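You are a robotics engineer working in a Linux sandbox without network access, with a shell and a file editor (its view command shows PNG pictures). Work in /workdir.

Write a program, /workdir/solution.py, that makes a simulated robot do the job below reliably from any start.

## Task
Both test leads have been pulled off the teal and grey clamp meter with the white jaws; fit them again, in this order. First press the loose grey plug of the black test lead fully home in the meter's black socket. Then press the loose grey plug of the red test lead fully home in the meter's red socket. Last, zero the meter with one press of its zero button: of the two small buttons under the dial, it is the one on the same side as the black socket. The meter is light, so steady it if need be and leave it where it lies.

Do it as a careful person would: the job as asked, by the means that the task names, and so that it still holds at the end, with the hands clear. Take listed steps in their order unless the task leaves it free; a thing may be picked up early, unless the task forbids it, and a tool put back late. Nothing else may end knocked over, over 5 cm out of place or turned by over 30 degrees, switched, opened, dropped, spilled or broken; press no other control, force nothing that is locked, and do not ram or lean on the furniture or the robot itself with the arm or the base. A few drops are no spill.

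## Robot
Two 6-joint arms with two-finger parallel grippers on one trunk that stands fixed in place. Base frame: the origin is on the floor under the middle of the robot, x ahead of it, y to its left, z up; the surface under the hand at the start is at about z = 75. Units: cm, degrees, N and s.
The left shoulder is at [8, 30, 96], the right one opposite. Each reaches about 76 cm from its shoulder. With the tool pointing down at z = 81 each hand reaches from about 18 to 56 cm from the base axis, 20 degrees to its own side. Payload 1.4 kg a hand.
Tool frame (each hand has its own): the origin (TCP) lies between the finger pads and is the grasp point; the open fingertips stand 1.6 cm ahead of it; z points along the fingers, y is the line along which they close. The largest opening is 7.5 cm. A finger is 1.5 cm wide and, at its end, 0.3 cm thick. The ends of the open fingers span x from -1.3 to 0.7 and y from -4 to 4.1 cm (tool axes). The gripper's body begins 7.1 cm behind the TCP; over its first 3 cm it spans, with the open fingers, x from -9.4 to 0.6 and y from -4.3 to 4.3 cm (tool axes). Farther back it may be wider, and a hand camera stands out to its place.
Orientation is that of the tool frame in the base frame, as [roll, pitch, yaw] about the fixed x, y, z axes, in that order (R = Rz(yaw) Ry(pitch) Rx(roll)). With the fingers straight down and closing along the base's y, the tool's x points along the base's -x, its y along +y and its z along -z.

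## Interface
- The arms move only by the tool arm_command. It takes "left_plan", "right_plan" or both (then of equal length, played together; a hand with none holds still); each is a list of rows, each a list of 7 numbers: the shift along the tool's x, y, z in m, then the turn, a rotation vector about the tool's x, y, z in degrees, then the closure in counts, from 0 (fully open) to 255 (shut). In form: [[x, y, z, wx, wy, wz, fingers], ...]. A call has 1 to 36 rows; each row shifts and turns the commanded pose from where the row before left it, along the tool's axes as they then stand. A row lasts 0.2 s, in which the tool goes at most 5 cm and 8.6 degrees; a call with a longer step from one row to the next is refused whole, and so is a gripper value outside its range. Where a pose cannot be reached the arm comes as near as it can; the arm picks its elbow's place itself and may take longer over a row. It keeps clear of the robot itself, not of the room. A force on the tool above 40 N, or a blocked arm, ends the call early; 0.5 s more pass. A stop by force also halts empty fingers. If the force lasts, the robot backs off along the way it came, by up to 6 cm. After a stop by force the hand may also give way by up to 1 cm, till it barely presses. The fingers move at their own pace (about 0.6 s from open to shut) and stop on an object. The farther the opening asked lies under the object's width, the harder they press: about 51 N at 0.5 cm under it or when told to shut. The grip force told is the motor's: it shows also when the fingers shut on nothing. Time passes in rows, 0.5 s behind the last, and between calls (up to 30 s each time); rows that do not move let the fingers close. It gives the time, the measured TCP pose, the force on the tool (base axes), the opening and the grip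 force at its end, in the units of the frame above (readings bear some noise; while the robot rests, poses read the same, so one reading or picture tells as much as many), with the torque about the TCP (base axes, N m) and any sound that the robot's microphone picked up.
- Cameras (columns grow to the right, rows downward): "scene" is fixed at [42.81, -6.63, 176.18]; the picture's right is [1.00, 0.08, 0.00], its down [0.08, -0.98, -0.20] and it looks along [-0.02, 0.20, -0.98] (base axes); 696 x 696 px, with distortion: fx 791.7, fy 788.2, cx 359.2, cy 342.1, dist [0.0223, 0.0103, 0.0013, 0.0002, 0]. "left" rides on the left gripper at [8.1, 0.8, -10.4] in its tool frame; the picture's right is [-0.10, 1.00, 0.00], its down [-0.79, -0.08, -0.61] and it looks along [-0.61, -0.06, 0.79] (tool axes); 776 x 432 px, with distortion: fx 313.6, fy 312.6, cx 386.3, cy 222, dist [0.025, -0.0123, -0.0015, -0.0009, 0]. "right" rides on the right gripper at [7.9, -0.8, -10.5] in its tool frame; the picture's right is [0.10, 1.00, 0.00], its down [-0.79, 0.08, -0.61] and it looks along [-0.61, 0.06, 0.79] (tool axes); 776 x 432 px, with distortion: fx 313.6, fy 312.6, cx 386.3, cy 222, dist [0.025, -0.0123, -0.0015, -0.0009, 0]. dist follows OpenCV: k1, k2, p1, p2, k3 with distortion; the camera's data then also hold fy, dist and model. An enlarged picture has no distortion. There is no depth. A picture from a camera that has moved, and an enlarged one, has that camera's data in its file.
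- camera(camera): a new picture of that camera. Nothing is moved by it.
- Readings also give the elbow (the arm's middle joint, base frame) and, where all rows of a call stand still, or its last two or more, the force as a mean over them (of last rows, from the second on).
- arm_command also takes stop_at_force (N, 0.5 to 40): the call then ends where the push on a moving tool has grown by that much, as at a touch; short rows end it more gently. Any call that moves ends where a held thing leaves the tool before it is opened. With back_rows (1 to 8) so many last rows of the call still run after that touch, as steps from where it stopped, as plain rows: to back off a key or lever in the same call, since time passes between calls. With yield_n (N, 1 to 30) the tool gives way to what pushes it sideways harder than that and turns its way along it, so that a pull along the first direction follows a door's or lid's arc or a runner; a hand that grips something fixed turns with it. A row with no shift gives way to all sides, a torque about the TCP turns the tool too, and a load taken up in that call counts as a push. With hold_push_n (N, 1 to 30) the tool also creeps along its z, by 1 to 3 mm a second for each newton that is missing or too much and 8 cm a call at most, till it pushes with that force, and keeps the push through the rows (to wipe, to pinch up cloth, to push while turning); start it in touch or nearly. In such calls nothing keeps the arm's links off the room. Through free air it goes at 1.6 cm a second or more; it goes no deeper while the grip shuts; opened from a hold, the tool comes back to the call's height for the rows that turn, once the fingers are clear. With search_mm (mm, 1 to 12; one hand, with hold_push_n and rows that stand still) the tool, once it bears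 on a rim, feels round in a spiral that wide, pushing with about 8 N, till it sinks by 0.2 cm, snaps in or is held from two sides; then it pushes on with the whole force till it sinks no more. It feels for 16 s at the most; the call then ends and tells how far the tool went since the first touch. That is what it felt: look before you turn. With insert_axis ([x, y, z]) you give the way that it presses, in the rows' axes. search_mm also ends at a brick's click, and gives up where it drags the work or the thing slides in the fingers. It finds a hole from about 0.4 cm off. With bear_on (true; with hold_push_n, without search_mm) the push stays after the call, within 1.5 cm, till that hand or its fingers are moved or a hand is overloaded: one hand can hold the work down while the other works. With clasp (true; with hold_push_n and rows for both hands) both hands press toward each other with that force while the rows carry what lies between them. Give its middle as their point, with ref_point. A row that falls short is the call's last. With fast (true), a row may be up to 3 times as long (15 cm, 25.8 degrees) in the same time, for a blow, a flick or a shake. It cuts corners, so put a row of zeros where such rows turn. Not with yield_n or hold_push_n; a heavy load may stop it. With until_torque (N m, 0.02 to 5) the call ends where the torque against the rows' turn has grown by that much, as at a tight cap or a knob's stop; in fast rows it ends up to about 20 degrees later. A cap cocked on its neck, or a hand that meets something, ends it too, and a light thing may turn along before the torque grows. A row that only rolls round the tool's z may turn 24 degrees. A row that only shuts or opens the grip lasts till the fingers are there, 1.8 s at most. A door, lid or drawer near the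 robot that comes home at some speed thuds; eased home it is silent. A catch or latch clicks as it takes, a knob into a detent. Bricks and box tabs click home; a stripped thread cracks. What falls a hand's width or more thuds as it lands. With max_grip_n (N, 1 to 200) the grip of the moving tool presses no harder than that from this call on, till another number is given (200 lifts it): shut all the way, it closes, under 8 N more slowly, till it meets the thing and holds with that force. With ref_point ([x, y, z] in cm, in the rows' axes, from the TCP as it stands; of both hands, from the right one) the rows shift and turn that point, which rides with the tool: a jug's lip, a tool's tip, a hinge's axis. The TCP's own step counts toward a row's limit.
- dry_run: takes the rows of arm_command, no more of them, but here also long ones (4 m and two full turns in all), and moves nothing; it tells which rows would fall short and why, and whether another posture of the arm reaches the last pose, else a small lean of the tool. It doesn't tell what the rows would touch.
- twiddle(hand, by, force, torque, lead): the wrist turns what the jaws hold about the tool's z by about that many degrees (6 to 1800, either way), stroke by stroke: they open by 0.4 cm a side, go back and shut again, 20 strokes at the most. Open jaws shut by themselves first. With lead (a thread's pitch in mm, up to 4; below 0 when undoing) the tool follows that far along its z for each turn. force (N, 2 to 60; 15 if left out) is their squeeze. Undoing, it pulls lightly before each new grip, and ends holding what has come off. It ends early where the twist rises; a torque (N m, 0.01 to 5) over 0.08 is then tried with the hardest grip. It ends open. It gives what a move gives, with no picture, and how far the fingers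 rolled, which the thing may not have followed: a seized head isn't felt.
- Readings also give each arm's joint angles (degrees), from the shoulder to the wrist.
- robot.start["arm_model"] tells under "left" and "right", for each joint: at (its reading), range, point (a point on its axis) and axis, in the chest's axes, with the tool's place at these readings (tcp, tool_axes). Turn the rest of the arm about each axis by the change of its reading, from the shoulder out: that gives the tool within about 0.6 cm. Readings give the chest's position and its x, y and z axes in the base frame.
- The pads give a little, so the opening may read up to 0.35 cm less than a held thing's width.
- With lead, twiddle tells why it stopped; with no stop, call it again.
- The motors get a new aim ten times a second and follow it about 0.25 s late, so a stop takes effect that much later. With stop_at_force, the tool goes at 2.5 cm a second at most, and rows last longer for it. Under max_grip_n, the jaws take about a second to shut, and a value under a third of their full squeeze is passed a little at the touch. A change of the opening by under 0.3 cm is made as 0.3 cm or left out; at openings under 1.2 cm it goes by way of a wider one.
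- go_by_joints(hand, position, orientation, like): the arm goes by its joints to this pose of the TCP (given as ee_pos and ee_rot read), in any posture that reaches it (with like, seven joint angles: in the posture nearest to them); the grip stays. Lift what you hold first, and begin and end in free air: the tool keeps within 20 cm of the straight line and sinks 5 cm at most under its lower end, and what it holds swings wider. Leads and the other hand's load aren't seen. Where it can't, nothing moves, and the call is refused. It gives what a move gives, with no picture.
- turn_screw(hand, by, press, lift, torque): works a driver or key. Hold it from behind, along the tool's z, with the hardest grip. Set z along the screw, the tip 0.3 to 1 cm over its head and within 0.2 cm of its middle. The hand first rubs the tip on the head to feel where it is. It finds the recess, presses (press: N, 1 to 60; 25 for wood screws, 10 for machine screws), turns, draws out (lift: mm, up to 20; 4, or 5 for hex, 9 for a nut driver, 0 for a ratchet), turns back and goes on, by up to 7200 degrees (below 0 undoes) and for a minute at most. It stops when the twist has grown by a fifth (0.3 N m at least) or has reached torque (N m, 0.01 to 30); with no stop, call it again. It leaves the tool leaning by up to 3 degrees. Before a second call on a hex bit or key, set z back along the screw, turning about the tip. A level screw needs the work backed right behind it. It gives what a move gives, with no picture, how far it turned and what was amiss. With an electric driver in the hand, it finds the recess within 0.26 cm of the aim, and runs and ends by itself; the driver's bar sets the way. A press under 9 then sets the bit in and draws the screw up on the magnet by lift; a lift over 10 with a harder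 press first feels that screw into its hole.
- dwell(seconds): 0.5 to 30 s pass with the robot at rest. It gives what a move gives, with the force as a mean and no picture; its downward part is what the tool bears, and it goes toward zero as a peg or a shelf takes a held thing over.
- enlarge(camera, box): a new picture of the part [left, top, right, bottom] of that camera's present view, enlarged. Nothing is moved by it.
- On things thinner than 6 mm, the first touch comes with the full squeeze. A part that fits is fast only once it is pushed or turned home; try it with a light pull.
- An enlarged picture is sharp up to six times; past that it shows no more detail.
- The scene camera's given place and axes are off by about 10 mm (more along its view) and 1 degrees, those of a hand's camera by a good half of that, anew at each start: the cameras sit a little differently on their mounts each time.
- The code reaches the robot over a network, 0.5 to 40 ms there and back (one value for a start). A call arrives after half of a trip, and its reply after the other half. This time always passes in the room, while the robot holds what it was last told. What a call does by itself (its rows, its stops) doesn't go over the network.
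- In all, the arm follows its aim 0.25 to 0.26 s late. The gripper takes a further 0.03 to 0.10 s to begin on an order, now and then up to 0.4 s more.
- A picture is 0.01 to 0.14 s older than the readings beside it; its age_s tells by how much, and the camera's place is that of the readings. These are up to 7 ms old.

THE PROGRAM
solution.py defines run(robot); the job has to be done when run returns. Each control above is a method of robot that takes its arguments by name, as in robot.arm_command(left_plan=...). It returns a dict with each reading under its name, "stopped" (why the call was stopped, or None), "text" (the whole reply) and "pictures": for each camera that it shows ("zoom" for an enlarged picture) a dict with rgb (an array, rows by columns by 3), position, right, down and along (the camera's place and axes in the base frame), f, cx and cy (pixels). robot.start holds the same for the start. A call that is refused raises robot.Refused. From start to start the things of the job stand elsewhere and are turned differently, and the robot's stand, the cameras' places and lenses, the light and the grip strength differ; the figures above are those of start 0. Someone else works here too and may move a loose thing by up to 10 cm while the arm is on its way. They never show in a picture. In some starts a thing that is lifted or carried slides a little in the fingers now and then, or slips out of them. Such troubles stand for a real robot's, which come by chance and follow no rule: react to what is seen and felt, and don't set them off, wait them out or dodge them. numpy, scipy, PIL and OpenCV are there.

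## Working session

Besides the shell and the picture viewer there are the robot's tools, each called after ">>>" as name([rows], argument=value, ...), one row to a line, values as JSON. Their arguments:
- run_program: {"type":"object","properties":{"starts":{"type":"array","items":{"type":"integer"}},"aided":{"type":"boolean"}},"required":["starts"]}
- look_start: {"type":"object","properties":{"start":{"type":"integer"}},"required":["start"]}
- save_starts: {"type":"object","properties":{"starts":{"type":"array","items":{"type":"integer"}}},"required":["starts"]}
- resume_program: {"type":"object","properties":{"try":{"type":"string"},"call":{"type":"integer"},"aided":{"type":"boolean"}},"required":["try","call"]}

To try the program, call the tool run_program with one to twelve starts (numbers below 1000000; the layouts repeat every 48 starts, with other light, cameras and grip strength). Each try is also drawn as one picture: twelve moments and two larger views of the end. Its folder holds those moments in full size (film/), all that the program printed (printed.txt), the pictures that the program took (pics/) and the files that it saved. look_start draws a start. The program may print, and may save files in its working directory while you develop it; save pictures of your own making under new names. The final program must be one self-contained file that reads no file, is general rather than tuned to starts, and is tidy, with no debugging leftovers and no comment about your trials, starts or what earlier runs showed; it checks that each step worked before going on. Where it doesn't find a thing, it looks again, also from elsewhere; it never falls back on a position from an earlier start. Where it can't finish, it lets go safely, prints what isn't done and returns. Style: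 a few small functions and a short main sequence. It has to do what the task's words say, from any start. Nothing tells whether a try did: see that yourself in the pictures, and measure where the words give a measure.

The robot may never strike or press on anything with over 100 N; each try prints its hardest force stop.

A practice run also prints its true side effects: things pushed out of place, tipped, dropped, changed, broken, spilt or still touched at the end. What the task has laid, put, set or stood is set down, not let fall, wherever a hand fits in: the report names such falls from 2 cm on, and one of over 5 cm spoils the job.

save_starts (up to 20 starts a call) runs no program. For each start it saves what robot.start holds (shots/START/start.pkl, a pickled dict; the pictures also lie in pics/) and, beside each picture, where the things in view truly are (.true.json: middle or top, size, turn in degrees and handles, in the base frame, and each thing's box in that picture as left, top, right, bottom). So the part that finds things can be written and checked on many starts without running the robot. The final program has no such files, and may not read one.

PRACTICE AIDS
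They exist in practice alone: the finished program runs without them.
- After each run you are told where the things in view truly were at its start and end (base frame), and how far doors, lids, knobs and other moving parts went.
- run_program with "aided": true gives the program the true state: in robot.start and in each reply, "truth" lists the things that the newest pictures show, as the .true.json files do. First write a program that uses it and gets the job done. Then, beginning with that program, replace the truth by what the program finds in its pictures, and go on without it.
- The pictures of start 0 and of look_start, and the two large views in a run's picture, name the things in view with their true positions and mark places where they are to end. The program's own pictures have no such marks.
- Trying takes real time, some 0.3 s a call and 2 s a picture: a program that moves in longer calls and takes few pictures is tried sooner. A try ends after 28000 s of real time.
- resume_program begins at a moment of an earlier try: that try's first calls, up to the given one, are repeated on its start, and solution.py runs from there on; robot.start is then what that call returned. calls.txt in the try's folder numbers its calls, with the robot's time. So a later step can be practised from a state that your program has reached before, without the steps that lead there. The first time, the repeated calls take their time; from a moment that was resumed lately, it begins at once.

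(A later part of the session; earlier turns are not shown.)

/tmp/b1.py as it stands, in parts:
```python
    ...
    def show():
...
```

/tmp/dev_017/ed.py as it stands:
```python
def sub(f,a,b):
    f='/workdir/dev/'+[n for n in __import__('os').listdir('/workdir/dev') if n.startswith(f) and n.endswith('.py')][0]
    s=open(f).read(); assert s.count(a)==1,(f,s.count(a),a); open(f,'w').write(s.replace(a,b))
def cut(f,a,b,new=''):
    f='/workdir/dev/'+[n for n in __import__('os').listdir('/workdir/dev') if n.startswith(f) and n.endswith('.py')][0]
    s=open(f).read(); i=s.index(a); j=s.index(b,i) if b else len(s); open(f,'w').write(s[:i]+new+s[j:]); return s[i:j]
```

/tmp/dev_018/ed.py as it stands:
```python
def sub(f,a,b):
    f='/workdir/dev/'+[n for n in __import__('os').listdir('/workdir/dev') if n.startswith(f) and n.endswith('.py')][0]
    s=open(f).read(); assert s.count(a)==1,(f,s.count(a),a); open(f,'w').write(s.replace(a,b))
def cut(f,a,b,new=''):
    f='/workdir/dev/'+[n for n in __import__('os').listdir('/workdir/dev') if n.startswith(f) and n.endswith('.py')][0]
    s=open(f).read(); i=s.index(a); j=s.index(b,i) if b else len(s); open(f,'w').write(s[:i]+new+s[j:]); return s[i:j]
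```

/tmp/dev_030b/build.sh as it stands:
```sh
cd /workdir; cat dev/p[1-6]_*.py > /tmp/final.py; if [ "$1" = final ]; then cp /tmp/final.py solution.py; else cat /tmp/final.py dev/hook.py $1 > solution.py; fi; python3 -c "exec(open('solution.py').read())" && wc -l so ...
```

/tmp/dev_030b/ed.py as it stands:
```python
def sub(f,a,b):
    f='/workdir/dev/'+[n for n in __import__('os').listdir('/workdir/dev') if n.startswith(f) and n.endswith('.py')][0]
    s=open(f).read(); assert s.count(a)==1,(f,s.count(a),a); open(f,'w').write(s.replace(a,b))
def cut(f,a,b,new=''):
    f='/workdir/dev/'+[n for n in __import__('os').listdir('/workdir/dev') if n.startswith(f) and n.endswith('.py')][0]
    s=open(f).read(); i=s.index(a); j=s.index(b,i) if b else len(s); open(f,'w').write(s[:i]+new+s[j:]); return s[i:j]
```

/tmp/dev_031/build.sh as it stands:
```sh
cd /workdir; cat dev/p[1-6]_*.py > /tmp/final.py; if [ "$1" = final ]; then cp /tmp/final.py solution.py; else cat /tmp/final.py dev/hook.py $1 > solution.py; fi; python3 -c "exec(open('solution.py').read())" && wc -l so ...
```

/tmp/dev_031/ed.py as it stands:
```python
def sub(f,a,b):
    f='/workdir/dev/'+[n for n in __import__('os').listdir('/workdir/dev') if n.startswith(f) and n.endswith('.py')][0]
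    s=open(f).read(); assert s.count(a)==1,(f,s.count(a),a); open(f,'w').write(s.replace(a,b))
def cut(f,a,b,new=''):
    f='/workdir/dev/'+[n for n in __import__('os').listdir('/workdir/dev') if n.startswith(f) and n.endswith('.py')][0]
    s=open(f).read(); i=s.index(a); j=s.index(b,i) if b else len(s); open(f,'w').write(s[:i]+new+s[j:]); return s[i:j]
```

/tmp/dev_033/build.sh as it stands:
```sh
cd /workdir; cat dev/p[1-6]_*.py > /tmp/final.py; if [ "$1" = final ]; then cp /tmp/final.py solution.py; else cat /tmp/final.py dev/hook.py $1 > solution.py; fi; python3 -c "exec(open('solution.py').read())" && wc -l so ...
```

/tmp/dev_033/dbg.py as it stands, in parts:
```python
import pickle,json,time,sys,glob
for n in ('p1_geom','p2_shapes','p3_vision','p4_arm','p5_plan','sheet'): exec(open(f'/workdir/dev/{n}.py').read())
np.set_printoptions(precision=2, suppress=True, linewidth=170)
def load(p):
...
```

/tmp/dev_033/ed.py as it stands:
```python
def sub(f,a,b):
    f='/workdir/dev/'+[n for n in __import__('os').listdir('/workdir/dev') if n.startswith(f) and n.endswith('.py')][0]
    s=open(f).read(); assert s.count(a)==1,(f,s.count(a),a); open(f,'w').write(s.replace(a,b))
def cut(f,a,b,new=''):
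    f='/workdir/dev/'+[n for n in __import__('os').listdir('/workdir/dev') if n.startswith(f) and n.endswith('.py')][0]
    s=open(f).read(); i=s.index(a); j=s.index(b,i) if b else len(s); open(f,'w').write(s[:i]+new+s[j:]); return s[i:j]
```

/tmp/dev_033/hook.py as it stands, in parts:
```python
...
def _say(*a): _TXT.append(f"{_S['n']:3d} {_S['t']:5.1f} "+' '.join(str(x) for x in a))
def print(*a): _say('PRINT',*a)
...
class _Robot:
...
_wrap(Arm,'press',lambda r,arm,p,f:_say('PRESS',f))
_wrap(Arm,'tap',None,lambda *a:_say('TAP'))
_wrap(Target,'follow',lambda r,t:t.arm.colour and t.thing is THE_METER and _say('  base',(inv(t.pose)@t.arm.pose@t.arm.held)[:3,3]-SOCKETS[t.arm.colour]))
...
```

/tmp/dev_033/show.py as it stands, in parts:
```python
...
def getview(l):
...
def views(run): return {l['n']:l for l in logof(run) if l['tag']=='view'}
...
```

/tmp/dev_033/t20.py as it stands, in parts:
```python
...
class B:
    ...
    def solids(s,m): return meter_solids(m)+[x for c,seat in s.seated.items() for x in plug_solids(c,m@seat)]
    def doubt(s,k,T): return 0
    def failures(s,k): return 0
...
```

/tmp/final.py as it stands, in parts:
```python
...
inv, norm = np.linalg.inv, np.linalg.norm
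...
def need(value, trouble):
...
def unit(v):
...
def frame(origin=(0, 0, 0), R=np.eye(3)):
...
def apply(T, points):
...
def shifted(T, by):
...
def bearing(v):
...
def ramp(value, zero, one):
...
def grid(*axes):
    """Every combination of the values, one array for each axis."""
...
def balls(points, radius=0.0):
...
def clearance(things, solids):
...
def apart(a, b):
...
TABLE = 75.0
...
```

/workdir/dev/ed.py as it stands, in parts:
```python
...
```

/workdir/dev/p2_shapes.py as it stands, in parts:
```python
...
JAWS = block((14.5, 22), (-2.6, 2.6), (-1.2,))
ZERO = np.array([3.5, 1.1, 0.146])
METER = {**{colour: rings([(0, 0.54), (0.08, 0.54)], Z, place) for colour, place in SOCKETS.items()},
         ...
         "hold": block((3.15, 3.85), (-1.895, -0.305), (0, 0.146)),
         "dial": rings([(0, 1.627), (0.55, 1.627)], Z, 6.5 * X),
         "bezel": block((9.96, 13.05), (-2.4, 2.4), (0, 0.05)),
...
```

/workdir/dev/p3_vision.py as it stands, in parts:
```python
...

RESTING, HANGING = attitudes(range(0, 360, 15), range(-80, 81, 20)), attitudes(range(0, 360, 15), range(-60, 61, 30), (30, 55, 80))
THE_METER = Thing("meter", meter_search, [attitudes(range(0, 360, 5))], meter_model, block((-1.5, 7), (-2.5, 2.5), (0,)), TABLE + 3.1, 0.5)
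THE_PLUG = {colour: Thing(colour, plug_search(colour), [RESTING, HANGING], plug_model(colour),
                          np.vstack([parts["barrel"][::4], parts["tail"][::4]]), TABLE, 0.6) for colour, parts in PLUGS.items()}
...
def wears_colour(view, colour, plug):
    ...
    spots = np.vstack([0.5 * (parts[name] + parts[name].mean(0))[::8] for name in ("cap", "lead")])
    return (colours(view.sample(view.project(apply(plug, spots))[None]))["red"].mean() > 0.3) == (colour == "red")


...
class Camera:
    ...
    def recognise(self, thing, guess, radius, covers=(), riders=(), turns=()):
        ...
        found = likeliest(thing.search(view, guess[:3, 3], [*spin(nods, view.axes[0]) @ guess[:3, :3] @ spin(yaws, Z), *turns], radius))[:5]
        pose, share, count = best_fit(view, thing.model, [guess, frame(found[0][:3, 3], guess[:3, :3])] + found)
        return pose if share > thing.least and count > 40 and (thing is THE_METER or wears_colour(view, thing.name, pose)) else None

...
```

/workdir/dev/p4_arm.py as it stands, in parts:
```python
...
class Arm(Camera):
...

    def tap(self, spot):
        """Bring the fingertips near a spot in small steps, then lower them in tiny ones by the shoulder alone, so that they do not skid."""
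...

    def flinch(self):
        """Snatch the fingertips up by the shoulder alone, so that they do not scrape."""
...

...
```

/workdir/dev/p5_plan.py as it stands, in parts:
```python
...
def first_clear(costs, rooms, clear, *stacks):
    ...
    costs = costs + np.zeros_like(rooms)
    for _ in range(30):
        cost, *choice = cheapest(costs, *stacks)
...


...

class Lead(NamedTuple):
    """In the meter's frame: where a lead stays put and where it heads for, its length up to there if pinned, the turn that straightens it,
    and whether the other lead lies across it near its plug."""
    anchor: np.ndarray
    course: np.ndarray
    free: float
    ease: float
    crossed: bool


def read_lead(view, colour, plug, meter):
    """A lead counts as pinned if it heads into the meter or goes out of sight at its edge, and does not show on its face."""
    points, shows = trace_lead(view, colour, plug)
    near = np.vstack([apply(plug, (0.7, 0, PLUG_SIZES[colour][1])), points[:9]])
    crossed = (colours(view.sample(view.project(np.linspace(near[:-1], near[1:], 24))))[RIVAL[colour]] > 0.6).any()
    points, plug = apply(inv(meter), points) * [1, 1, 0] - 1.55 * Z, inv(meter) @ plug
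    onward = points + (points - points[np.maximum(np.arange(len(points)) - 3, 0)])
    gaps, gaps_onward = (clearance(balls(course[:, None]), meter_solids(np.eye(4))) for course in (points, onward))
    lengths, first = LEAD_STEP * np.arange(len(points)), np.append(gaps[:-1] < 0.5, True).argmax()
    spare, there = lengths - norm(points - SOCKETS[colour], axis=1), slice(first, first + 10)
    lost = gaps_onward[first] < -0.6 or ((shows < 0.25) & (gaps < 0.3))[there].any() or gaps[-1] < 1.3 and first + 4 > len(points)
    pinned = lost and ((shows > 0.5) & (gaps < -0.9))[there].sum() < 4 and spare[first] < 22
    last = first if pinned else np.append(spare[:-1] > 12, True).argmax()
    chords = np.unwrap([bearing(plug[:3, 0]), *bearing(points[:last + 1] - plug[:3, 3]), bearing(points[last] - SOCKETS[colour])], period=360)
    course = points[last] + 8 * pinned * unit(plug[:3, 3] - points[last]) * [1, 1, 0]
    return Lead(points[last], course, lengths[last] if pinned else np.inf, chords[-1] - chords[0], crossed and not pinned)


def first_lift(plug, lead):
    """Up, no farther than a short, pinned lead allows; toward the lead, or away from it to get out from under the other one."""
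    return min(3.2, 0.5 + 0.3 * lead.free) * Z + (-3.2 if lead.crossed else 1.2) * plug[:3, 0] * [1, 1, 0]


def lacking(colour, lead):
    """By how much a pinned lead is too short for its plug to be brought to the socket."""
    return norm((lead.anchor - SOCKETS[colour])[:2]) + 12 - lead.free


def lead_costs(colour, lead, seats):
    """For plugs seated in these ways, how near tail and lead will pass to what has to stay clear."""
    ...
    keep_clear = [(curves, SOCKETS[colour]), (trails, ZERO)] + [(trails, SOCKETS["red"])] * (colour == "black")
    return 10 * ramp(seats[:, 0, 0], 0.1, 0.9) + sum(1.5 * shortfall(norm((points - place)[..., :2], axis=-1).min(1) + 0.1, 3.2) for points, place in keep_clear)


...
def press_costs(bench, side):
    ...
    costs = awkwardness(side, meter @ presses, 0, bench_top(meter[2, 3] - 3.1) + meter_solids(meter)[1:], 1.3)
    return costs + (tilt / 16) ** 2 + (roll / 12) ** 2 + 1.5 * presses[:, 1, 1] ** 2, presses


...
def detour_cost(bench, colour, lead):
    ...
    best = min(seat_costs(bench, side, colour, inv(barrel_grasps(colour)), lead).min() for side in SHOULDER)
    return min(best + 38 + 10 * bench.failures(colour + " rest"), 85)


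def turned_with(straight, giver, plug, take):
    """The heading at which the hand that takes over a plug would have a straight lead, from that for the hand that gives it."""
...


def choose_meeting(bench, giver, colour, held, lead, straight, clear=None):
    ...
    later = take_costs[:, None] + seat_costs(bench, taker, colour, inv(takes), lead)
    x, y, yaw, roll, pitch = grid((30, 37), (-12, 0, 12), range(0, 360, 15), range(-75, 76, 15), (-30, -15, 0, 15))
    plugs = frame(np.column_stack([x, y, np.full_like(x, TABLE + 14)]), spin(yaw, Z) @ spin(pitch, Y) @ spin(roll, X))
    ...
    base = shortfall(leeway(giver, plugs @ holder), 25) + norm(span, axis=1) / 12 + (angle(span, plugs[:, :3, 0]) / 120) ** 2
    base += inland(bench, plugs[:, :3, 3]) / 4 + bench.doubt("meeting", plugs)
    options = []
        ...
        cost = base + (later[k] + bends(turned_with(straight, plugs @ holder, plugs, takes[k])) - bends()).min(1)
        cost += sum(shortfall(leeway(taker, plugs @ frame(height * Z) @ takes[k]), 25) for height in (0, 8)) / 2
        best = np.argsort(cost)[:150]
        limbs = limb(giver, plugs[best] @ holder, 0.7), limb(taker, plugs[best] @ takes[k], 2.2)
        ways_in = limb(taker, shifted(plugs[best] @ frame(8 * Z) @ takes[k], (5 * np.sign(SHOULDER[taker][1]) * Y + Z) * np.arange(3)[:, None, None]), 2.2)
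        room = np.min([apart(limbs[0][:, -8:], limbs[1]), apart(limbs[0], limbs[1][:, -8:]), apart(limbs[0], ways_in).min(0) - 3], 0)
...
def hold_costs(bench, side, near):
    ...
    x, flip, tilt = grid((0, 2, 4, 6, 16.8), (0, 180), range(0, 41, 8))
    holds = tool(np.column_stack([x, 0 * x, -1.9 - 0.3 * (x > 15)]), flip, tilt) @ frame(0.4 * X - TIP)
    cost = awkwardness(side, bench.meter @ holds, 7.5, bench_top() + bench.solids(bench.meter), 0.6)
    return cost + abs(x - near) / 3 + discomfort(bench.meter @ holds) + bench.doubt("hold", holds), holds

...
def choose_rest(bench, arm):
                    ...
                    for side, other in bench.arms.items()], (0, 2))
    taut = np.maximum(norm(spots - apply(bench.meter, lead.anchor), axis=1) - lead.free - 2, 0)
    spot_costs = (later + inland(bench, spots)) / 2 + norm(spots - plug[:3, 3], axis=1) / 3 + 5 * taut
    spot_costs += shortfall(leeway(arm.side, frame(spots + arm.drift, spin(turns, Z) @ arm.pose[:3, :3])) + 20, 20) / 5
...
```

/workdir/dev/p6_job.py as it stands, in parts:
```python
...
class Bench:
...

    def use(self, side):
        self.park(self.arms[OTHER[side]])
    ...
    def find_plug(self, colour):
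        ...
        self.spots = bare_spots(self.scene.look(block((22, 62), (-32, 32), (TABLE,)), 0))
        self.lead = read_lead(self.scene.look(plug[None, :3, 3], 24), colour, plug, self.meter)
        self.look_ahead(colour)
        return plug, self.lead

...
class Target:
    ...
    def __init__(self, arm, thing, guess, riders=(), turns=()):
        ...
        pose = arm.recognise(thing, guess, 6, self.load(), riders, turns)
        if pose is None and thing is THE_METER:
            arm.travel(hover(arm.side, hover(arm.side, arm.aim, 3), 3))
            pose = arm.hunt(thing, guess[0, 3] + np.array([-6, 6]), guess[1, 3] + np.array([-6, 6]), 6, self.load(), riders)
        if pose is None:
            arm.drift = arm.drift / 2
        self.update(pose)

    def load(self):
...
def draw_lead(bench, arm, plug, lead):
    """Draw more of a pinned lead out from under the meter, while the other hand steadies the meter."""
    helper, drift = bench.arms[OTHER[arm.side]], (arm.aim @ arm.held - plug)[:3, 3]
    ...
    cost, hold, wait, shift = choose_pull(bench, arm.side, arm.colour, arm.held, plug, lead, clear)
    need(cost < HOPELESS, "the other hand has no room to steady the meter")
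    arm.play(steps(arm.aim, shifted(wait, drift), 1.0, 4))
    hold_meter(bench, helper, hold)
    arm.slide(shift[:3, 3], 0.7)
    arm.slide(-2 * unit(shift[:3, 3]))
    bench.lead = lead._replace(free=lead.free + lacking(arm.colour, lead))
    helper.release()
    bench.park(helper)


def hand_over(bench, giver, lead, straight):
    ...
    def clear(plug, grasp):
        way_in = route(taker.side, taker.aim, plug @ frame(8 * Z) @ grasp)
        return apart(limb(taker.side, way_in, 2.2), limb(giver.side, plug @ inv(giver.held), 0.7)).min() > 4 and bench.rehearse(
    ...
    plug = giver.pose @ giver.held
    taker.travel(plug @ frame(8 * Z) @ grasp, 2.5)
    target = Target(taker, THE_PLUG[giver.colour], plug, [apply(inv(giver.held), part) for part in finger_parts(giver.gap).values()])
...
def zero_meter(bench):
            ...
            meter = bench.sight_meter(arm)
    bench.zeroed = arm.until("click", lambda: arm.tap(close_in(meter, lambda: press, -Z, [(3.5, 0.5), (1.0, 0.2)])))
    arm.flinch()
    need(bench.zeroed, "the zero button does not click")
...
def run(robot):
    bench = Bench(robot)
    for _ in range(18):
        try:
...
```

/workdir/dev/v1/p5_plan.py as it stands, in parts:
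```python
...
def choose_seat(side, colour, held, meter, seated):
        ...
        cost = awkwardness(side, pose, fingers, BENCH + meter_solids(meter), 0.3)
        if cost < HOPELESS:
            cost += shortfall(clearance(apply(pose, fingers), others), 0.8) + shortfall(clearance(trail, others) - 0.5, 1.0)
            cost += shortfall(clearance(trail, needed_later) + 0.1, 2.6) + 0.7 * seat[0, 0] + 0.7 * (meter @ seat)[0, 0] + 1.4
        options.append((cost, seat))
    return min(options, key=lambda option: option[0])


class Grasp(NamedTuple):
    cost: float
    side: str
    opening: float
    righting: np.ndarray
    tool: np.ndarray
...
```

```bash
cd /workdir; cp -r dev /tmp/dev_037; cat > /tmp/edit1.py <<'EOF'
import sys; sys.path.insert(0,'/workdir/dev')
from ed import *
# 1 tail toward the dial
sub('p5_','''    return 10 * ramp(seats[:, 0, 0], 0.1, 0.9) + sum(1.5 * shortfall(norm((points - place)[..., :2], axis=-1).min(1) + 0.1, 3.2) for points, place in keep_clear)
''','''    over_dial = HOPELESS * (colour == "red") * ramp(norm((apply(seats, DIAL) - DIAL)[:, :2], axis=1), 5, 3) ** 2
    return 10 * ramp(seats[:, 0, 0], 0.1, 0.9) + over_dial + sum(1.5 * shortfall(norm((points - place)[..., :2], axis=-1).min(1) + 0.1, 3.2) for points, place in keep_clear)
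''')
sub('p2_','ZERO = np.array([3.5, 1.1, 0.146])','ZERO, DIAL = np.array([3.5, 1.1, 0.146]), 6.5 * X')
sub('p2_','rings([(0, 1.627), (0.55, 1.627)], Z, 6.5 * X)','rings([(0, 1.627), (0.55, 1.627)], Z, DIAL)')
# 8 tap
cut('p4_','    def tap(self, spot):','    def flinch','''    def tap(self):
        """Lower the fingertips in tiny steps by the shoulder alone, so that they neither skid nor bounce."""
        for _ in range(46):
            self.play([self.dipped(self.aim, 0.1)])

''')
sub('p6_','''    bench.zeroed = arm.until("click", lambda: arm.tap(close_in(meter, lambda: press, -Z, [(3.5, 0.5), (1.0, 0.2)])))
''','''    dip = levers(arm.side, meter.pose @ press, TIP)[1] @ meter.pose[:3, :3]
    start = shifted(press, 0.9 * (dip / dip[2] - Z))
    bench.zeroed = arm.until("click", lambda: (close_in(meter, lambda: start, -Z, [(3.5, 0.5), (1.15, 0.2)]), arm.tap()))
''')
sub('p5_','(roll / 12) ** 2 + 1.5','(roll / 8) ** 2 + 1.5')
# 3, 4 vision
sub('p3_','''    return (colours(view.sample(view.project(apply(plug, spots))[None]))["red"].mean() > 0.3) == (colour == "red")''',
'''    shares = {name: plane.mean() for name, plane in colours(view.sample(view.project(apply(plug, spots))[None])).items()}
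    return shares[colour] > 0.3 and (colour == "red" or shares["red"] < 0.3)''')
sub('p3_','''RESTING, HANGING = attitudes(range(0, 360, 15), range(-80, 81, 20)), attitudes(range(0, 360, 15), range(-60, 61, 30), (30, 55, 80))''',
'''RESTING, OVERTURNED = attitudes(range(0, 360, 15), range(-80, 81, 20)), attitudes(range(0, 360, 15), range(100, 261, 20))
HANGING = attitudes(range(0, 360, 15), range(-60, 61, 30), (30, 55, 80))''')
sub('p3_','[RESTING, HANGING], plug_model','[RESTING, HANGING, OVERTURNED], plug_model')
sub('p3_','''        pose, share, count = best_fit(view, thing.model, [guess, frame(found[0][:3, 3], guess[:3, :3])] + found)
''','''        as_guessed = {} if len(turns) or thing is THE_METER else dict(slack=(9, 9, 9, 2.5, 2.5, 2.5), prior=guess)
        pose, share, count = best_fit(view, thing.model, [guess, frame(found[0][:3, 3], guess[:3, :3])] + found, **as_guessed)
''')
sub('p6_','''        if pose is None and thing is THE_METER:
            arm.travel(hover(arm.side, hover(arm.side, arm.aim, 3), 3))
            pose = arm.hunt(thing, guess[0, 3] + np.array([-6, 6]), guess[1, 3] + np.array([-6, 6]), 6, self.load(), riders)
''','''        if pose is None and thing is THE_METER:
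            arm.travel(hover(arm.side, hover(arm.side, arm.aim, 3), 3))
            pose = arm.hunt(thing, guess[0, 3] + np.array([-6, 6]), guess[1, 3] + np.array([-6, 6]), 6, self.load(), riders)
        elif pose is None:
            arm.travel(arm.aim @ frame((-1, 0, -3)))
            pose = arm.recognise(thing, guess, 6, (), riders, turns)
''')
sub('p5_','''def turned_with(''','''def stand_off(take):
    """Where the hand that is to take over a plug waits, with the plug in sight."""
    return frame(4.5 * Z) @ take @ frame(-4.5 * Z)


def turned_with(''')
sub('p5_','''cost += sum(shortfall(leeway(taker, plugs @ frame(height * Z) @ takes[k]), 25) for height in (0, 8)) / 2''',
'''cost += sum(shortfall(leeway(taker, plugs @ pose), 25) for pose in (takes[k], stand_off(takes[k]))) / 2''')
sub('p5_','shifted(plugs[best] @ frame(8 * Z) @ takes[k], (5','shifted(plugs[best] @ stand_off(takes[k]), (5')
sub('p6_','way_in = route(taker.side, taker.aim, plug @ frame(8 * Z) @ grasp)','way_in = route(taker.side, taker.aim, plug @ stand_off(grasp))')
sub('p6_','taker.travel(plug @ frame(8 * Z) @ grasp, 2.5)','taker.travel(plug @ stand_off(grasp), 2.5)')
# 5 leads
cut('p5_','class Lead(NamedTuple):','def first_lift','''class Lead(NamedTuple):
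    """In the meter's frame: where a lead stays put and where it heads for, its length up to there if the meter may hold it, the turn that
    straightens it, and whether the other lead lies across it near its plug."""
    anchor: np.ndarray
    course: np.ndarray
    free: float
    ease: float
    crossed: bool


def read_lead(view, colour, plug, meter):
    """A lead counts as pinned if it heads into the meter's case or goes out of sight at its edge, and does not show on its face.
    One that just touches the case, or passes under the raised jaws, may still catch there."""
    points, shows = trace_lead(view, colour, plug)
    near = np.vstack([apply(plug, (0.7, 0, PLUG_SIZES[colour][1])), points[:9]])
    crossed = (colours(view.sample(view.project(np.linspace(near[:-1], near[1:], 24))))[RIVAL[colour]] > 0.6).any()
    points, plug = apply(inv(meter), points) * [1, 1, 0] - 1.55 * Z, inv(meter) @ plug
    onward = points + (points - points[np.maximum(np.arange(len(points)) - 3, 0)])
    gaps, gaps_onward = (clearance(balls(course[:, None]), meter_solids(np.eye(4))) for course in (points, onward))
    lengths, first = LEAD_STEP * np.arange(len(points)), np.append(gaps[:-1] < 0.5, True).argmax()
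    spare, there = lengths - norm(points - SOCKETS[colour], axis=1), slice(first, first + 10)
    lost = gaps_onward[first] < -0.6 or ((shows < 0.25) & (gaps < 0.3))[there].any() or gaps[-1] < 1.3 and first + 4 > len(points)
    caught = (lost or gaps[first] < 0.5) and ((shows > 0.5) & (gaps < -0.9))[there].sum() < 4 and spare[first] < 22
    pinned = caught and lost
    last = first if pinned else np.append(spare[:-1] > 12, True).argmax()
    chords = np.unwrap([bearing(plug[:3, 0]), *bearing(points[:last + 1] - plug[:3, 3]), bearing(points[last] - SOCKETS[colour])], period=360)
    course = points[last] + 8 * pinned * unit(plug[:3, 3] - points[last]) * [1, 1, 0]
    lead = Lead(points[first if caught else last], course, lengths[first] if caught else np.inf, chords[-1] - chords[0], crossed and not pinned)
    return lead if pinned and lead.anchor[0] < JAWS[0, 0] else drawn(colour, lead)


''')
sub('p5_','''def lead_costs(''','''def drawn(colour, lead):
    """The lead once it is long enough."""
    return lead._replace(free=lead.free + lacking(colour, lead)) if lacking(colour, lead) > 0 else lead


def tautness(lead, span):
    return np.maximum(span - lead.free - 2, 0)


def lead_costs(''')
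sub('p5_','return norm((lead.anchor - SOCKETS[colour])[:2]) + 12 - lead.free','return round(norm((lead.anchor - SOCKETS[colour])[:2]) + 12 - lead.free, 6)')
sub('p5_','''    taut = np.maximum(norm(spots - apply(bench.meter, lead.anchor), axis=1) - lead.free - 2, 0)
''','''    taut = tautness(lead, norm(spots - apply(bench.meter, lead.anchor), axis=1))
''')
sub('p5_','grid((30, 37), (-12, 0, 12)','grid((30, 37, 44), (-12, 0, 12)')
sub('p5_','base += inland(bench, plugs[:, :3, 3]) / 4 +','base += 1.5 * tautness(drawn(colour, lead), norm(span, axis=1) - 3) + inland(bench, plugs[:, :3, 3]) / 4 +')
sub('p5_','''    holds = tool(np.column_stack([x, 0 * x, -1.9 - 0.3 * (x > 15)]), flip, tilt) @ frame(0.4 * X - TIP)
    cost = awkwardness(side, bench.meter @ holds, 7.5, bench_top() + bench.solids(bench.meter), 0.6)
    return cost + abs(x - near) / 3 + discomfort(bench.meter @ holds) + bench.doubt("hold", holds), holds''',
'''    holds, meter = tool(np.column_stack([x, 0 * x, -1.9 - 0.3 * (x > 15)]), flip, tilt) @ frame(0.4 * X - TIP), bench.meters[side]
    cost = awkwardness(side, meter @ holds, 7.5, bench_top(meter[2, 3] - 3.1) + bench.solids(meter), 0.6)
    return cost + 15 * ramp(leeway(side, meter @ holds), 12, 0) ** 2 + abs(x - near) / 3 + discomfort(meter @ holds) + bench.doubt("hold", holds), holds''')
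sub('p6_','''        self.lead = read_lead(self.scene.look(plug[None, :3, 3], 24), colour, plug, self.meter)
''','''        lead = read_lead(self.scene.look(plug[None, :3, 3], 24), colour, plug, self.meter)
        self.lead = lead if lacking(colour, lead) > 3 + 10 * self.failures(colour + " draw") else drawn(colour, lead)
''')
sub('p6_','''    need(cost < HOPELESS, "the other hand has no room to steady the meter")
    arm.play(steps(arm.aim, shifted(wait, drift), 1.0, 4))
    hold_meter(bench, helper, hold)
    arm.slide(shift[:3, 3], 0.7)
    arm.slide(-2 * unit(shift[:3, 3]))
    bench.lead = lead._replace(free=lead.free + lacking(arm.colour, lead))
    helper.release()
    bench.park(helper)
''','''    if cost < HOPELESS:
        bench.trying[arm.colour + " draw"] = hold
        arm.play(steps(arm.aim, shifted(wait, drift), 1.0, 4))
        hold_meter(bench, helper, hold)
        arm.slide(shift[:3, 3], 0.7)
        arm.slide(-2 * unit(shift[:3, 3]))
        helper.release()
        bench.park(helper)
    else:
        arm.rise(3 * Z)
    bench.lead = drawn(arm.colour, lead)
''')
sub('p6_','"""Draw more of a pinned lead out from under the meter, while the other hand steadies the meter."""','"""Draw more of a pinned lead out from under the meter, if the other hand has room to steady the meter."""')
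# 7
sub('p5_','min(best + 38 + 10 * bench.failures(colour + " rest"), 85)','min(best + 48 + 10 * bench.failures(colour + " rest"), 88)')
sub('p6_','for _ in range(18):','for _ in range(30):')
# 2 deadlock
sub('p6_','''    def use(self, side):''','''    def make_room(self):
        """Where the arms block each other, part them by small shifts."""
        def room(move):
            arm, pose = move
            other = self.arms[OTHER[arm.side]]
            return apart(limb(arm.side, pose, arm.gap), limb(other.side, other.aim, other.gap)) + min(leeway(arm.side, pose), 5) / 3

        for _ in range(4):
            moves = [(arm, pose) for arm in self.arms.values() for pose in shifted(arm.aim, block((-4, 0, 4), (-4, 0, 4), (0.5, 4))) if pose[2, 3] > TABLE + 10]
            for arm, pose in sorted(moves, key=room, reverse=True)[:10]:
                if self.rehearse((arm, between(arm.aim, pose, np.array([0.5, 1])))):
                    arm.play(steps(arm.aim, pose, 2.0))
                    break

    def use(self, side):''')
sub('p6_','''                try:
                    step()
                    break
''','''                try:
                    if "other arm" in arm.reply["text"]:
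                        bench.make_room()
                    step()
                    break
''')
EOF
python3 /tmp/edit1.py && sed -i "s/_wrap(Arm,'tap',None,lambda \*a:_say('TAP'))/_wrap(Arm,'tap',None,lambda *a:_say('TAP')); _wrap(Bench,'make_room',None,lambda *a:_say('ROOM'))/" dev/hook.py && sh dev/build.sh && cat dev/dbg.py | head -8; (python3 dev/t20.py $(seq 0 23) > /tmp/t20a.txt 2>&1 &) ; python3 dev/t20.py $(seq 24 47) > /tmp/t20b.txt 2>&1; sleep 20; cat /tmp/t20a.txt /tmp/t20b.txt
```

```text
1804 solution.py
import pickle,json,time,sys,glob
for n in ('p1_geom','p2_shapes','p3_vision','p4_arm','p5_plan','sheet'): exec(open(f'/workdir/dev/{n}.py').read())
np.set_printoptions(precision=2, suppress=True, linewidth=170)
def load(p):
    j=json.load(open(p+'.json')); j={k:(np.array(v) if isinstance(v,list) else v) for k,v in j.items()}; j['rgb']=cv2.imread(p+'.png')[...,::-1].copy(); return j
def undist(p):
    K=np.array([[p['f'],0,p['cx']],[0,p['fy'],p['cy']],[0,0,1]]); K2=K.copy(); K2[1,1]=p['f']
    q=dict(p); q['rgb']=cv2.undistort(p['rgb'],K,np.array(p['dist']),None,K2); return q
 0 | b l0 e32 D51 9 r seat t40 r0 seat 8 y78 t38 f0 b-12 | r l0 e-1 D57 10 l seat t30 r0 seat 9 y180 t27 f1 b-117 | z 9 r t36 7s
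 1 | b l80 e-6 D48 23 r hand t29 r0 M10 f0 seat 6 y150 t43 f0 b-49 | r l40 e-13 D55 35 r hand t20 r0 M23 f0 seat 12 y174 t47 f0 b-85 | z 1 l t8 34s
 2 | b l0 e162 D50 PIN3/14 7 r seat t30 r0 PULL 6 x-0 turn36 [-16.   0.  11.] seat 6 y102 t29 f0 b135 | r l0 e-5 D50 6 l seat t-0 r0 seat 6 y-114 t2 f0 b-11 | z 4 l t9 14s
 3 | b l0 e-105 D50 3 l seat t25 r0 seat 2 y156 t22 f1 b6 | r l20 e-90 D51 PIN14/0 51 r seat t29 r10 PULL 5 x1 turn71 [-7.  1.  4.] seat 37 y60 t27 f0 b-153 | z 7 r t29 35s
 4 | b l0 e6 D50 2 l seat t15 r0 seat 2 y162 t14 f1 b76 | r l20 e168 D52 21 l seat t15 r20 seat 9 y180 t14 f1 b9 | z 3 l t11 20s
 5 | b l0 e-23 D61 22 l seat t40 r0 seat 21 y126 t42 f1 b7 | r l0 e45 D69 25 r seat t35 r0 seat 21 y180 t34 f1 b6 | z 11 l t54 30s
 6 | b l20 e-179 D48 PIN21/-6 7 r seat t28 r0 seat 6 y-174 t29 f1 b-34 | r l20 e-26 D52 14 l seat t15 r20 seat 7 y-84 t14 f0 b-76 | z 3 l t10 7s
 7 | b l0 e-31 D54 8 l seat t20 r0 seat 7 y174 t30 f1 b117 | r l60 e96 D50 24 l hand t30 r0 M11 f0 seat 8 y174 t30 f0 b98 | z 3 l t24 21s
 8 | b l0 e-73 D53 11 r seat t20 r0 seat 11 y132 t19 f0 b-210 | r l0 e-68 D51 3 r seat t30 r0 seat 3 y-90 t31 f1 b-28 | z 2 r t25 8s
 9 | b l0 e36 D59 13 r seat t35 r0 seat 11 y180 t32 f1 b-21 | r l0 e-27 D60 13 r seat t35 r0 seat 12 y-168 t32 f1 b-21 | z 14 l t51 7s
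10 | b l0 e26 D63 56 l seat t45 r0 seat 55 y-18 t47 f1 b14 | r l0 e98 D65 46 l seat t40 r0 seat 45 y-36 t41 f1 b44 | z 17 r t40 32s
11 | b l0 e36 D56 19 r seat t45 r0 seat 8 y72 t41 f0 b-10 | r l0 e75 D54 7 r seat t30 r0 seat 6 y-168 t28 f1 b14 | z 10 r t34 13s
12 | b l60 e40 D48 54 l lay  t-10 r0 seat 21 y30 t-4 f1 b110 | r l0 e10 D55 8 r seat t30 r0 seat 7 y180 t29 f1 b-69 | z 5 l t10 19s
13 | b l20 e107 D48 PIN11/5 17 l seat t19 r0 PULL 6 x-1 turn35 [-9.  3.  3.] seat 17 y-174 t22 f0 b208 | r l0 e-129 D56 11 l seat t20 r0 seat 10 y-84 t21 f0 b-133 | z 1 l t18 21s
14 | b l0 e102 D52 5 r seat t15 r0 seat 5 y180 t15 f0 b140 | r l20 e-34 D55 21 r seat t-0 r20 seat 7 y-114 t-1 f0 b-152 | z 1 r t9 23s
15 | b l0 e-69 D61 16 r seat t40 r0 seat 14 y-174 t39 f1 b-13 | r l0 e84 D70 PIN17/0 27 r seat t45 r0 seat 25 y60 t41 f0 b-5 | z 15 r t48 20s
16 | b l40 e69 D52 19 l seat t-0 r28 seat 8 y84 t-1 f1 b-106 | r l0 e30 D55 12 l seat t30 r0 seat 7 y-90 t31 f1 b134 | z 1 l t11 19s
17 | b l0 e-128 D51 32 r seat t-0 r0 seat 29 y162 t2 f0 b-272 | r l0 e-175 D51 PIN5/9 9 r seat t-0 r0 PULL 9 x1 turn74 [-11.  -4.  10.] seat 8 y-60 t-2 f0 b-67 | z 4 r t18 34s
18 | b l40 e17 D50 16 l seat t0 r20 seat 2 y96 t-0 f1 b-66 | r l0 e58 D55 19 l seat t30 r0 seat 16 y-84 t30 f1 b170 | z 1 l t10 22s
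19 | b l40 e-63 D49 15 r seat t24 r28 seat 3 y174 t23 f1 b4 | r l40 e152 D51 PIN15/0 20 l seat t24 r28 seat 6 y-174 t23 f1 b27 | z 4 l t18 21s
20 | b l0 e94 D59 13 r seat t45 r0 seat 11 y78 t45 f0 b111 | r l0 e-43 D60 30 r seat t40 r0 seat 29 y60 t39 f0 b-128 | z 12 r t52 20s
21 | b l20 e137 D48 0 l seat t19 r0 seat 0 y102 t18 f1 b21 | r l0 e-62 D55 10 l seat t25 r0 seat 9 y-90 t23 f0 b-105 | z 1 l t15 7s
22 | b l20 e32 D48 5 l seat t-0 r0 seat 1 y126 t0 f1 b18 | r l20 e0 D48 PIN16/1 6 r seat t15 r20 PULL 2 x4 turn15 [ 2. -9.  5.] seat 1 y-90 t16 f0 b67 | z 1 l t12 15s
23 | b l0 e16 D48 0 l seat t15 r0 seat 0 y90 t15 f0 b-15 | r l0 e89 D52 PIN22/-0 7 l seat t30 r0 seat 6 y-90 t30 f1 b133 | z 1 l t10 8s
24 | b l0 e-147 D48 30 l seat t30 r0 seat 20 y90 t30 f1 b-305 | r l0 e-129 D51 15 l seat t40 r0 seat 8 y174 t40 f0 b-26 | z 1 l t10 21s
25 | b l60 e-45 D50 PIN28/-0 18 l hand t-0 r0 M6 f0 seat 4 y84 t28 f0 b-99 | r l20 e-81 D50 8 r seat t5 r20 seat 3 y-72 t7 f0 b-9 | z 2 r t16 22s
26 | b l0 e36 D48 0 l seat t10 r0 seat 0 y90 t12 f1 b1 | r l0 e-161 D52 10 l seat t25 r0 seat 5 y174 t24 f0 b-25 | z 1 l t12 7s
27 | b l0 e77 D48 PIN10/9 48 r lay  t20 r0 PULL 2 x6 turn18 [ -4. -12.   5.] seat 142 y180 t19 f0 b195 | r l20 e47 D54 25 l seat t29 r10 seat 14 y-66 t31 f1 b126 | z 1 l t12 40s
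28 | b l20 e98 D48 6 r seat t0 r0 seat 1 y126 t4 f1 b-43 | r l20 e-130 D55 PIN14/3 12 r seat t20 r20 PULL 3 x2 turn13 [-4. -5. 10.] seat 7 y168 t17 f0 b-59 | z 1 r t13 22s
29 | b l0 e76 D63 18 r seat t40 r0 seat 15 y174 t41 f1 b14 | r l0 e-63 D63 16 r seat t35 r0 seat 15 y-168 t34 f1 b-23 | z 16 r t48 18s
30 | b l0 e21 D51 14 l seat t30 r0 seat 14 y42 t28 f1 b19 | r l0 e-96 D55 8 l seat t25 r0 seat 7 y174 t25 f0 b-96 | z 3 l t8 7s
31 | b l20 e34 D48 0 l seat t9 r0 seat 0 y84 t11 f1 b-36 | r l0 e0 D52 4 l seat t10 r0 seat 4 y-96 t11 f0 b-130 | z 1 l t11 8s
32 | b l0 e-0 D48 2 l seat t30 r0 seat 2 y126 t27 f1 b-13 | r l20 e-13 D52 12 r seat t20 r20 seat 6 y-168 t19 f1 b-46 | z 1 r t7 7s
33 | b l60 e37 D49 26 r hand t-9 r0 M13 f1 seat 3 y84 t15 f1 b42 | r l0 e46 D56 15 r seat t35 r0 seat 14 y174 t35 f1 b-39 | z 1 l t17 20s
34 | b l0 e-7 D73 27 l seat t45 r0 seat 25 y162 t47 f1 b62 | r l20 e57 D88 59 l seat t45 r20 seat 53 y174 t47 f1 b39 | z 20 l t56 32s
35 | b l0 e18 D48 0 r seat t20 r0 seat 0 y90 t19 f0 b-17 | r l0 e13 D50 2 r seat t5 r0 seat 2 y-78 t6 f0 b26 | z 3 r t9 8s
36 | b l20 e-129 D48 13 l seat t42 r0 seat 12 y174 t47 f0 b-34 | r l0 e29 D61 18 r seat t30 r0 seat 16 y180 t28 f1 b-91 | z 3 l t25 8s
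37 | b l0 e15 D48 3 r seat t-0 r0 seat 1 y108 t-1 f0 b-28 | r l20 e-57 D50 10 r seat t5 r20 seat 5 y-66 t6 f0 b-2 | z 1 r t16 8s
38 | b l20 e-66 D50 2 r seat t19 r0 seat 2 y84 t21 f1 b-83 | r l80 e45 D56 37 l hand t29 r0 M13 f0 seat 10 y168 t35 f0 b-145 | z 1 r t11 22s
39 | b l0 e-126 D49 50 l lay  t-0 r0 seat 121 y90 t2 f0 b3 | r l0 e-163 D56 57 l lay  t15 r0 seat 87 y54 t15 f1 b-327 | z 5 l t8 35s
40 | b l20 e130 D49 PIN24/-10 27 l hand t-9 r0 M15 f0 seat 10 y66 t36 f0 b39 | r l20 e70 D54 32 r seat t35 r20 seat 26 y60 t36 f0 b75 | z 10 r t32 34s
41 | b l0 e-62 D57 PIN28/-0 15 r seat t35 r0 seat 14 y60 t36 f1 b-74 | r l0 e61 D64 28 r seat t35 r0 seat 26 y-168 t36 f0 b171 | z 5 r t32 21s
42 | b l0 e35 D48 1 r seat t20 r0 seat 0 y90 t20 f1 b-11 | r l40 e44 D58 30 r seat t24 r28 seat 12 y174 t25 f1 b-101 | z 3 r t24 22s
43 | b l0 e-5 D48 7 l seat t35 r0 seat 6 y120 t37 f1 b-2 | r l0 e-165 D50 2 r seat t10 r0 seat 2 y-90 t11 f0 b-102 | z 2 r t17 7s
44 | b l0 e-180 D50 PIN14/1 9 r seat t25 r0 PULL 35 x18 turn25 [-3.  3.  3.] seat 2 y108 t24 f1 b-60 | r l20 e-38 D75 32 r seat t35 r20 seat 27 y162 t34 f1 b-78 | z 4 r t30 34s
45 | b l0 e-145 D49 PIN15/0 49 l lay  t-0 r0 seat 126 y138 t5 f0 b-0 | r l0 e-64 D63 20 r seat t35 r0 seat 19 y168 t30 f1 b-53 | z 4 r t28 32s
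46 | b l0 e77 D50 3 l seat t30 r0 seat 2 y90 t30 f1 b38 | r l0 e-68 D59 12 l seat t40 r0 seat 11 y-174 t41 f0 b-53 | z 3 l t24 7s
47 | b l0 e-28 D51 4 r seat t30 r0 seat 3 y180 t30 f1 b30 | r l20 e23 D54 35 r seat t20 r20 seat 21 y-168 t19 f1 b9 | z 9 r t33 20s
```

```bash
cd /workdir; cat > dev/t72.py <<'EOF'
import sys; sys.argv=sys.argv[:1]
exec(open('dev/show.py').read().split("if __name__")[0])
rows=[]
for d in sorted(glob.glob('runs/03[3-7]_start*')):
    try: V=views(d[5:])
    except: continue
    for n,l in V.items():
        for kind,pose,share,count,guess in l['fits'][:1]:
            if kind in PLUGS and share>0.6 and count>40:
                if l['cam']!='scene' and l['gap']<1.2: continue
                v=getview(l); parts=PLUGS[kind]
                spots=np.vstack([0.5*(parts[name]+parts[name].mean(0))[::8] for name in ('cap','lead')])
                c=colours(v.sample(v.project(apply(pose,spots))[None]))
                if kind=='black' and c['red'].mean()<0.3: rows.append((c['black'].mean(),d[5:],n,l['cam'],share,count,c['black'][0].round(1)))
rows.sort(key=lambda r:r[0]); print(len(rows))
for r in rows[:22]: print(f'{r[0]:.2f}',*r[1:4],f'{r[4]:.2f} {r[5]:.0f}',r[6])
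EOF
python3 dev/t72.py
cat > /tmp/x_room.py <<'EOF'

def run(robot):
    pics={c:robot.camera(camera=c)['pictures'][c] for c in ('scene','left','right')}
    start=dict(robot.start,pictures=pics); robot=_Robot(robot); robot.start=start; globals()['_LIMIT']=9999
    bench=Bench(robot)
    bench.arms['right'].opening=0; bench.arms['right'].way=None
    try: let_go(bench)
    except Exception: _say('CRASH',_tb.format_exc())
    open('log.txt','w').write('\n'.join(_TXT)+'\n')
EOF
sh dev/build.sh /tmp/x_room.py
```

```text
219
0.08 037_start237 285 scene 0.68 71 [0.2 0.  0.  0.2 0.2 0.  0.  0.2 0.  0.  0.3 0.2 0.  0.  0.  0. ]
0.10 037_start237 134 scene 0.68 70 [0.2 0.  0.  0.1 0.2 0.  0.  0.2 0.  0.1 0.2 0.2 0.  0.  0.2 0.2]
0.10 037_start237 260 scene 0.66 69 [0.2 0.  0.  0.1 0.2 0.  0.  0.2 0.  0.1 0.3 0.2 0.  0.  0.2 0.1]
0.12 037_start237 185 scene 0.66 68 [0.2 0.  0.  0.1 0.2 0.  0.  0.2 0.1 0.2 0.2 0.2 0.  0.  0.2 0.2]
0.12 037_start237 234 scene 0.68 70 [0.2 0.  0.  0.2 0.2 0.  0.  0.2 0.1 0.2 0.2 0.2 0.  0.  0.3 0.2]
0.13 037_start237 159 scene 0.68 70 [0.2 0.  0.  0.2 0.2 0.  0.  0.2 0.2 0.2 0.2 0.2 0.  0.  0.3 0.2]
0.15 037_start228 27 left 0.77 103 [0.1 1.  0.1 0.1 0.1 0.6 0.1 0.1 0.  0.  0.  0.1 0.  0.  0.  0. ]
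0.17 033_start132 27 left 0.79 104 [0.3 1.  0.  0.1 0.2 1.  0.  0.1 0.  0.  0.  0.  0.  0.  0.  0. ]
0.20 033_start132 31 left 0.80 108 [0.6 1.  0.2 0.1 0.2 1.  0.1 0.1 0.  0.  0.  0.  0.  0.  0.  0. ]
0.22 033_start132 29 left 0.81 110 [0.8 1.  0.2 0.1 0.3 1.  0.1 0.1 0.  0.  0.  0.  0.  0.  0.  0. ]
0.27 037_start228 29 left 0.88 123 [0.5 0.6 0.6 0.5 0.6 0.4 0.6 0.5 0.  0.  0.  0.  0.  0.  0.  0. ]
0.28 037_start217 31 left 0.82 124 [0.2 0.4 0.  0.  0.3 0.5 0.  0.  0.6 0.1 0.  1.  0.  0.3 0.1 1. ]
0.28 037_start237 66 left 0.93 144 [0.  0.  0.  0.  0.  0.  0.  0.  0.6 0.  0.  0.9 1.  0.7 0.4 0.9]
0.31 033_start113 169 right 0.97 142 [0.5 0.6 0.7 0.6 0.5 0.6 0.6 0.6 0.  0.  0.  0.  0.  0.  0.  0. ]
0.33 037_start237 68 left 0.93 144 [0.  0.  0.  0.  0.  0.  0.  0.  0.8 0.2 0.  1.  1.  0.7 0.6 1. ]
0.34 037_start237 64 left 0.88 139 [0.  0.  0.  0.  0.  0.  0.  0.  1.  0.  0.  1.  1.  0.8 0.7 0.9]
0.34 037_start237 208 scene 0.62 108 [0.  0.  0.  0.4 0.  0.  0.  0.4 1.  0.1 0.9 0.  0.3 0.6 1.  0.8]
0.36 037_start217 27 left 0.72 108 [0.  0.3 0.  0.  0.1 0.4 0.  0.  0.8 0.  0.  1.  0.6 1.  0.6 0.9]
0.39 037_start212 29 right 0.89 122 [0.8 0.8 0.7 0.7 0.9 0.8 0.7 0.7 0.  0.  0.  0.  0.  0.  0.  0. ]
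0.41 033_start137 223 left 0.69 58 [0.  1.  0.  0.  0.  0.8 0.1 0.  1.  1.  0.  0.  1.  1.  0.  0.6]
0.41 037_start233 239 right 0.62 91 [0.6 0.7 0.8 0.8 0.6 0.7 0.8 0.8 0.1 0.1 0.2 0.1 0.1 0.1 0.1 0.1]
0.41 037_start217 33 left 0.81 122 [0.  0.  0.  0.  0.  0.  0.  0.  0.9 0.7 1.  1.  0.3 1.  0.9 0.9]
1813 solution.py
```

>>> resume_program(try="037_start207", call=112)

```text
start 207: the program ran to its end; ended at 207 s after 19 calls; force stops 0; side effects: none; picture: runs/038_start207/film.png
truly, at the start (base frame, cm): black meter plug middle [43.5, 16.4, 76.4], turned -140.0 degrees; clamp meter middle [71.6, -6.6, 76.8], turned -91.0 degrees; red meter plug middle [47.4, 2.3, 75.8], turned -2.0 degrees; meter zero button middle [65.1, -5.3, 78.3], slid to -0.0 (shut 0.0, open 0.1); circuit board middle [48.6, -31.6, 78.6], turned 177.0 degrees; board holder middle [48.6, -31.6, 77.9], turned 177.0 degrees; needle post seven middle [43.1, -40.4, 78.7], turned to 0.0 degrees (shut 0.0, open 25.0); red test probe middle [43.1, -23.0, 75.6], turned -87.0 degrees; probe station middle [47.8, -35.5, 76.4], turned 176.0 degrees; needle post six middle [44.5, -40.5, 78.7], turned to 0.0 degrees (shut 0.0, open 25.0); needle post five middle [45.9, -40.5, 78.7], turned to 0.0 degrees (shut 0.0, open 25.0); probe needle four middle [47.2, -40.4, 78.9], slid to 0.0 (shut 0.0, open 1.2); needle point three middle [49.6, -38.0, 78.8], turned to 0.2 degrees (shut 0.0, open -6.0); black test probe middle [46.0, -21.7, 75.6], turned -85.0 degrees; needle post four middle [47.4, -40.7, 78.7], turned to 0.0 degrees (shut 0.0, open 25.0); blue hook-up wire middle [51.3, -23.4, 78.1]
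truly, at the end (base frame, cm): black meter plug middle [60.5, -5.2, 79.8], turned 162.0 degrees; clamp meter middle [71.8, -6.6, 76.8], turned -91.0 degrees; red meter plug middle [45.7, 1.5, 76.1], turned 14.0 degrees; meter zero button middle [65.3, -5.2, 78.3], slid to -0.0 (shut 0.0, open 0.1); probe needle seven middle [41.8, -44.1, 78.9], slid to 0.0 (shut 0.0, open 1.2); probe needle six middle [43.3, -44.5, 79.0], slid to 0.0 (shut 0.0, open 1.2); needle post seven middle [43.1, -40.4, 78.7], turned to 0.0 degrees (shut 0.0, open 25.0); probe needle five middle [44.2, -44.4, 78.9], slid to 0.0 (shut 0.0, open 1.2); needle post six middle [44.5, -40.5, 78.7], turned to 0.0 degrees (shut 0.0, open 25.0); needle post five middle [45.9, -40.5, 78.7], turned to 0.0 degrees (shut 0.0, open 25.0); probe needle three middle [47.0, -45.6, 79.0], slid to 0.0 (shut 0.0, open 0.4); red test lead middle [40.2, -57.5, 75.9]; probe needle four middle [47.2, -40.4, 78.9], slid to 0.0 (shut 0.0, open 1.2); needle post four middle [47.4, -40.7, 78.7], turned to 0.0 degrees (shut 0.0, open 25.0); test lead clip middle [48.6, -46.4, 79.7], turned 176.0 degrees; probe needle two middle [48.8, -45.6, 79.0], slid to 0.0 (shut 0.0, open 0.4)
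truly, parts that move: meter zero button slides from 0 (shut) to 1 (open) mm: -0 at the start, -0 to -0 on the way, -0 at the end; needle post seven turns from 0 (shut) to 25 (open) degrees: 0 at the start, 0 to 0 on the way, 0 at the end; needle post six turns from 0 (shut) to 25 (open) degrees: 0 at the start, 0 to 0 on the way, 0 at the end; needle post five turns from 0 (shut) to 25 (open) degrees: 0 at the start, 0 to 0 on the way, 0 at the end; probe needle four slides from 0 (shut) to 12 (open) mm: 0 at the start, 0 to 0 on the way, 0 at the end; needle point three turns from 0 (shut) to -6 (open) degrees: 0.2 at the start, 0.2 to 0.2 on the way, 0.2 at the end; needle post four turns from 0 (shut) to 25 (open) degrees: 0 at the start, 0 to 0 on the way, 0 at the end; probe needle seven slides from 0 (shut) to 12 (open) mm: 0 at the start, 0 to 0 on the way, 0 at the end
```

```bash
cd /workdir; cut -c1-200 runs/038_start207/log.txt; python3 - <<'EOF'
import sys; sys.path.insert(0,'/workdir/dev')
from ed import *
sub('p3_','''    shares = {name: plane.mean() for name, plane in colours(view.sample(view.project(apply(plug, spots))[None])).items()}
    return shares[colour] > 0.3 and (colour == "red" or shares["red"] < 0.3)''','''    shown = colours(view.sample(view.project(apply(plug, spots))[None]))
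    return (shown["red"].mean() > 0.3) == (colour == "red") and shown[colour].max() > 0.5''')
EOF
```

```text
  1 191.7   text left hand out of reach, approached as far as the arm can: row 1 (row 1: the arm would meet the other arm; short by 1.2 cm and 0.0 degrees)
  1 191.7 PRINT While letting go, a pose is out of reach.
  1 191.7 ROOM
  2 191.7 REHEARSE False left hand would fall short: row 2 (row 2: the arm is stretched; short by 3.0 cm and 0.0 degrees; no clear posture reaches the last pose from here; it does with the tool t
  3 191.7 REHEARSE True every row is in reach
  4 193.1   move l 4 [56.98 -1.37 99.33] h-2 t44 r-9 lag [ 0.54  0.21 -1.  ] F [-8.3  6.9 -3. ] gap 7.45 lee4
  5 193.1 REHEARSE True every row is in reach
  6 194.2   move l 3 [ 57.1    2.71 101.88] h-2 t43 r-8 lag [0.42 0.13 0.45] F [ 1.5 -2.7 -0.9] gap 7.45 lee4
  7 194.2 REHEARSE False left hand would fall short: row 2 (row 2: the arm can't take that pose from this posture; short by 3.4 cm and 0.0 degrees; no clear posture reaches the last pose from her
  8 194.2 REHEARSE True every row is in reach
  9 195.4   move l 3 [ 57.27   6.75 106.04] h-2 t44 r-8 lag [0.25 0.09 0.29] F [-1.6  0.9 -3.2] gap 7.45 lee1
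 10 195.4 REHEARSE False left hand would fall short: row 1, 2 (row 1: the arm can't take that pose from this posture; short by 1.5 cm and 0.0 degrees; no clear posture reaches the last pose from 
 11 195.4 REHEARSE True every row is in reach
 12 196.8   move l 4 [ 53.16  10.78 110.24] h-2 t44 r-8 lag [0.36 0.06 0.09] F [ 1.6 -2.   2.3] gap 7.45 lee7
 13 200.6   move l 16 [24.58 44.94 94.01] h35 t14 r-0 lag [ 0.42  0.06 -0.01] F [4.  0.8 0.8] gap 7.45 lee15
 14 201.7   move r 3 [44.49  0.94 82.78] h-11 t46 r26 lag [-0.22 -0.33 -0.48] F [ 0.4  0.6 -3. ] gap 1.77 lee32
 15 203.2   move r 3 [44.72  1.12 83.35] h-11 t46 r27 lag [-0.45 -0.51 -1.05] F [-1.3 -1.  -2.3] gap 7.51 lee32
 16 207.2   move r 17 [ 26.15 -44.82  93.88] h-34 t16 r2 lag [-1.15 -0.18  0.12] F [1.1 1.  0.1] gap 7.51 lee15
```

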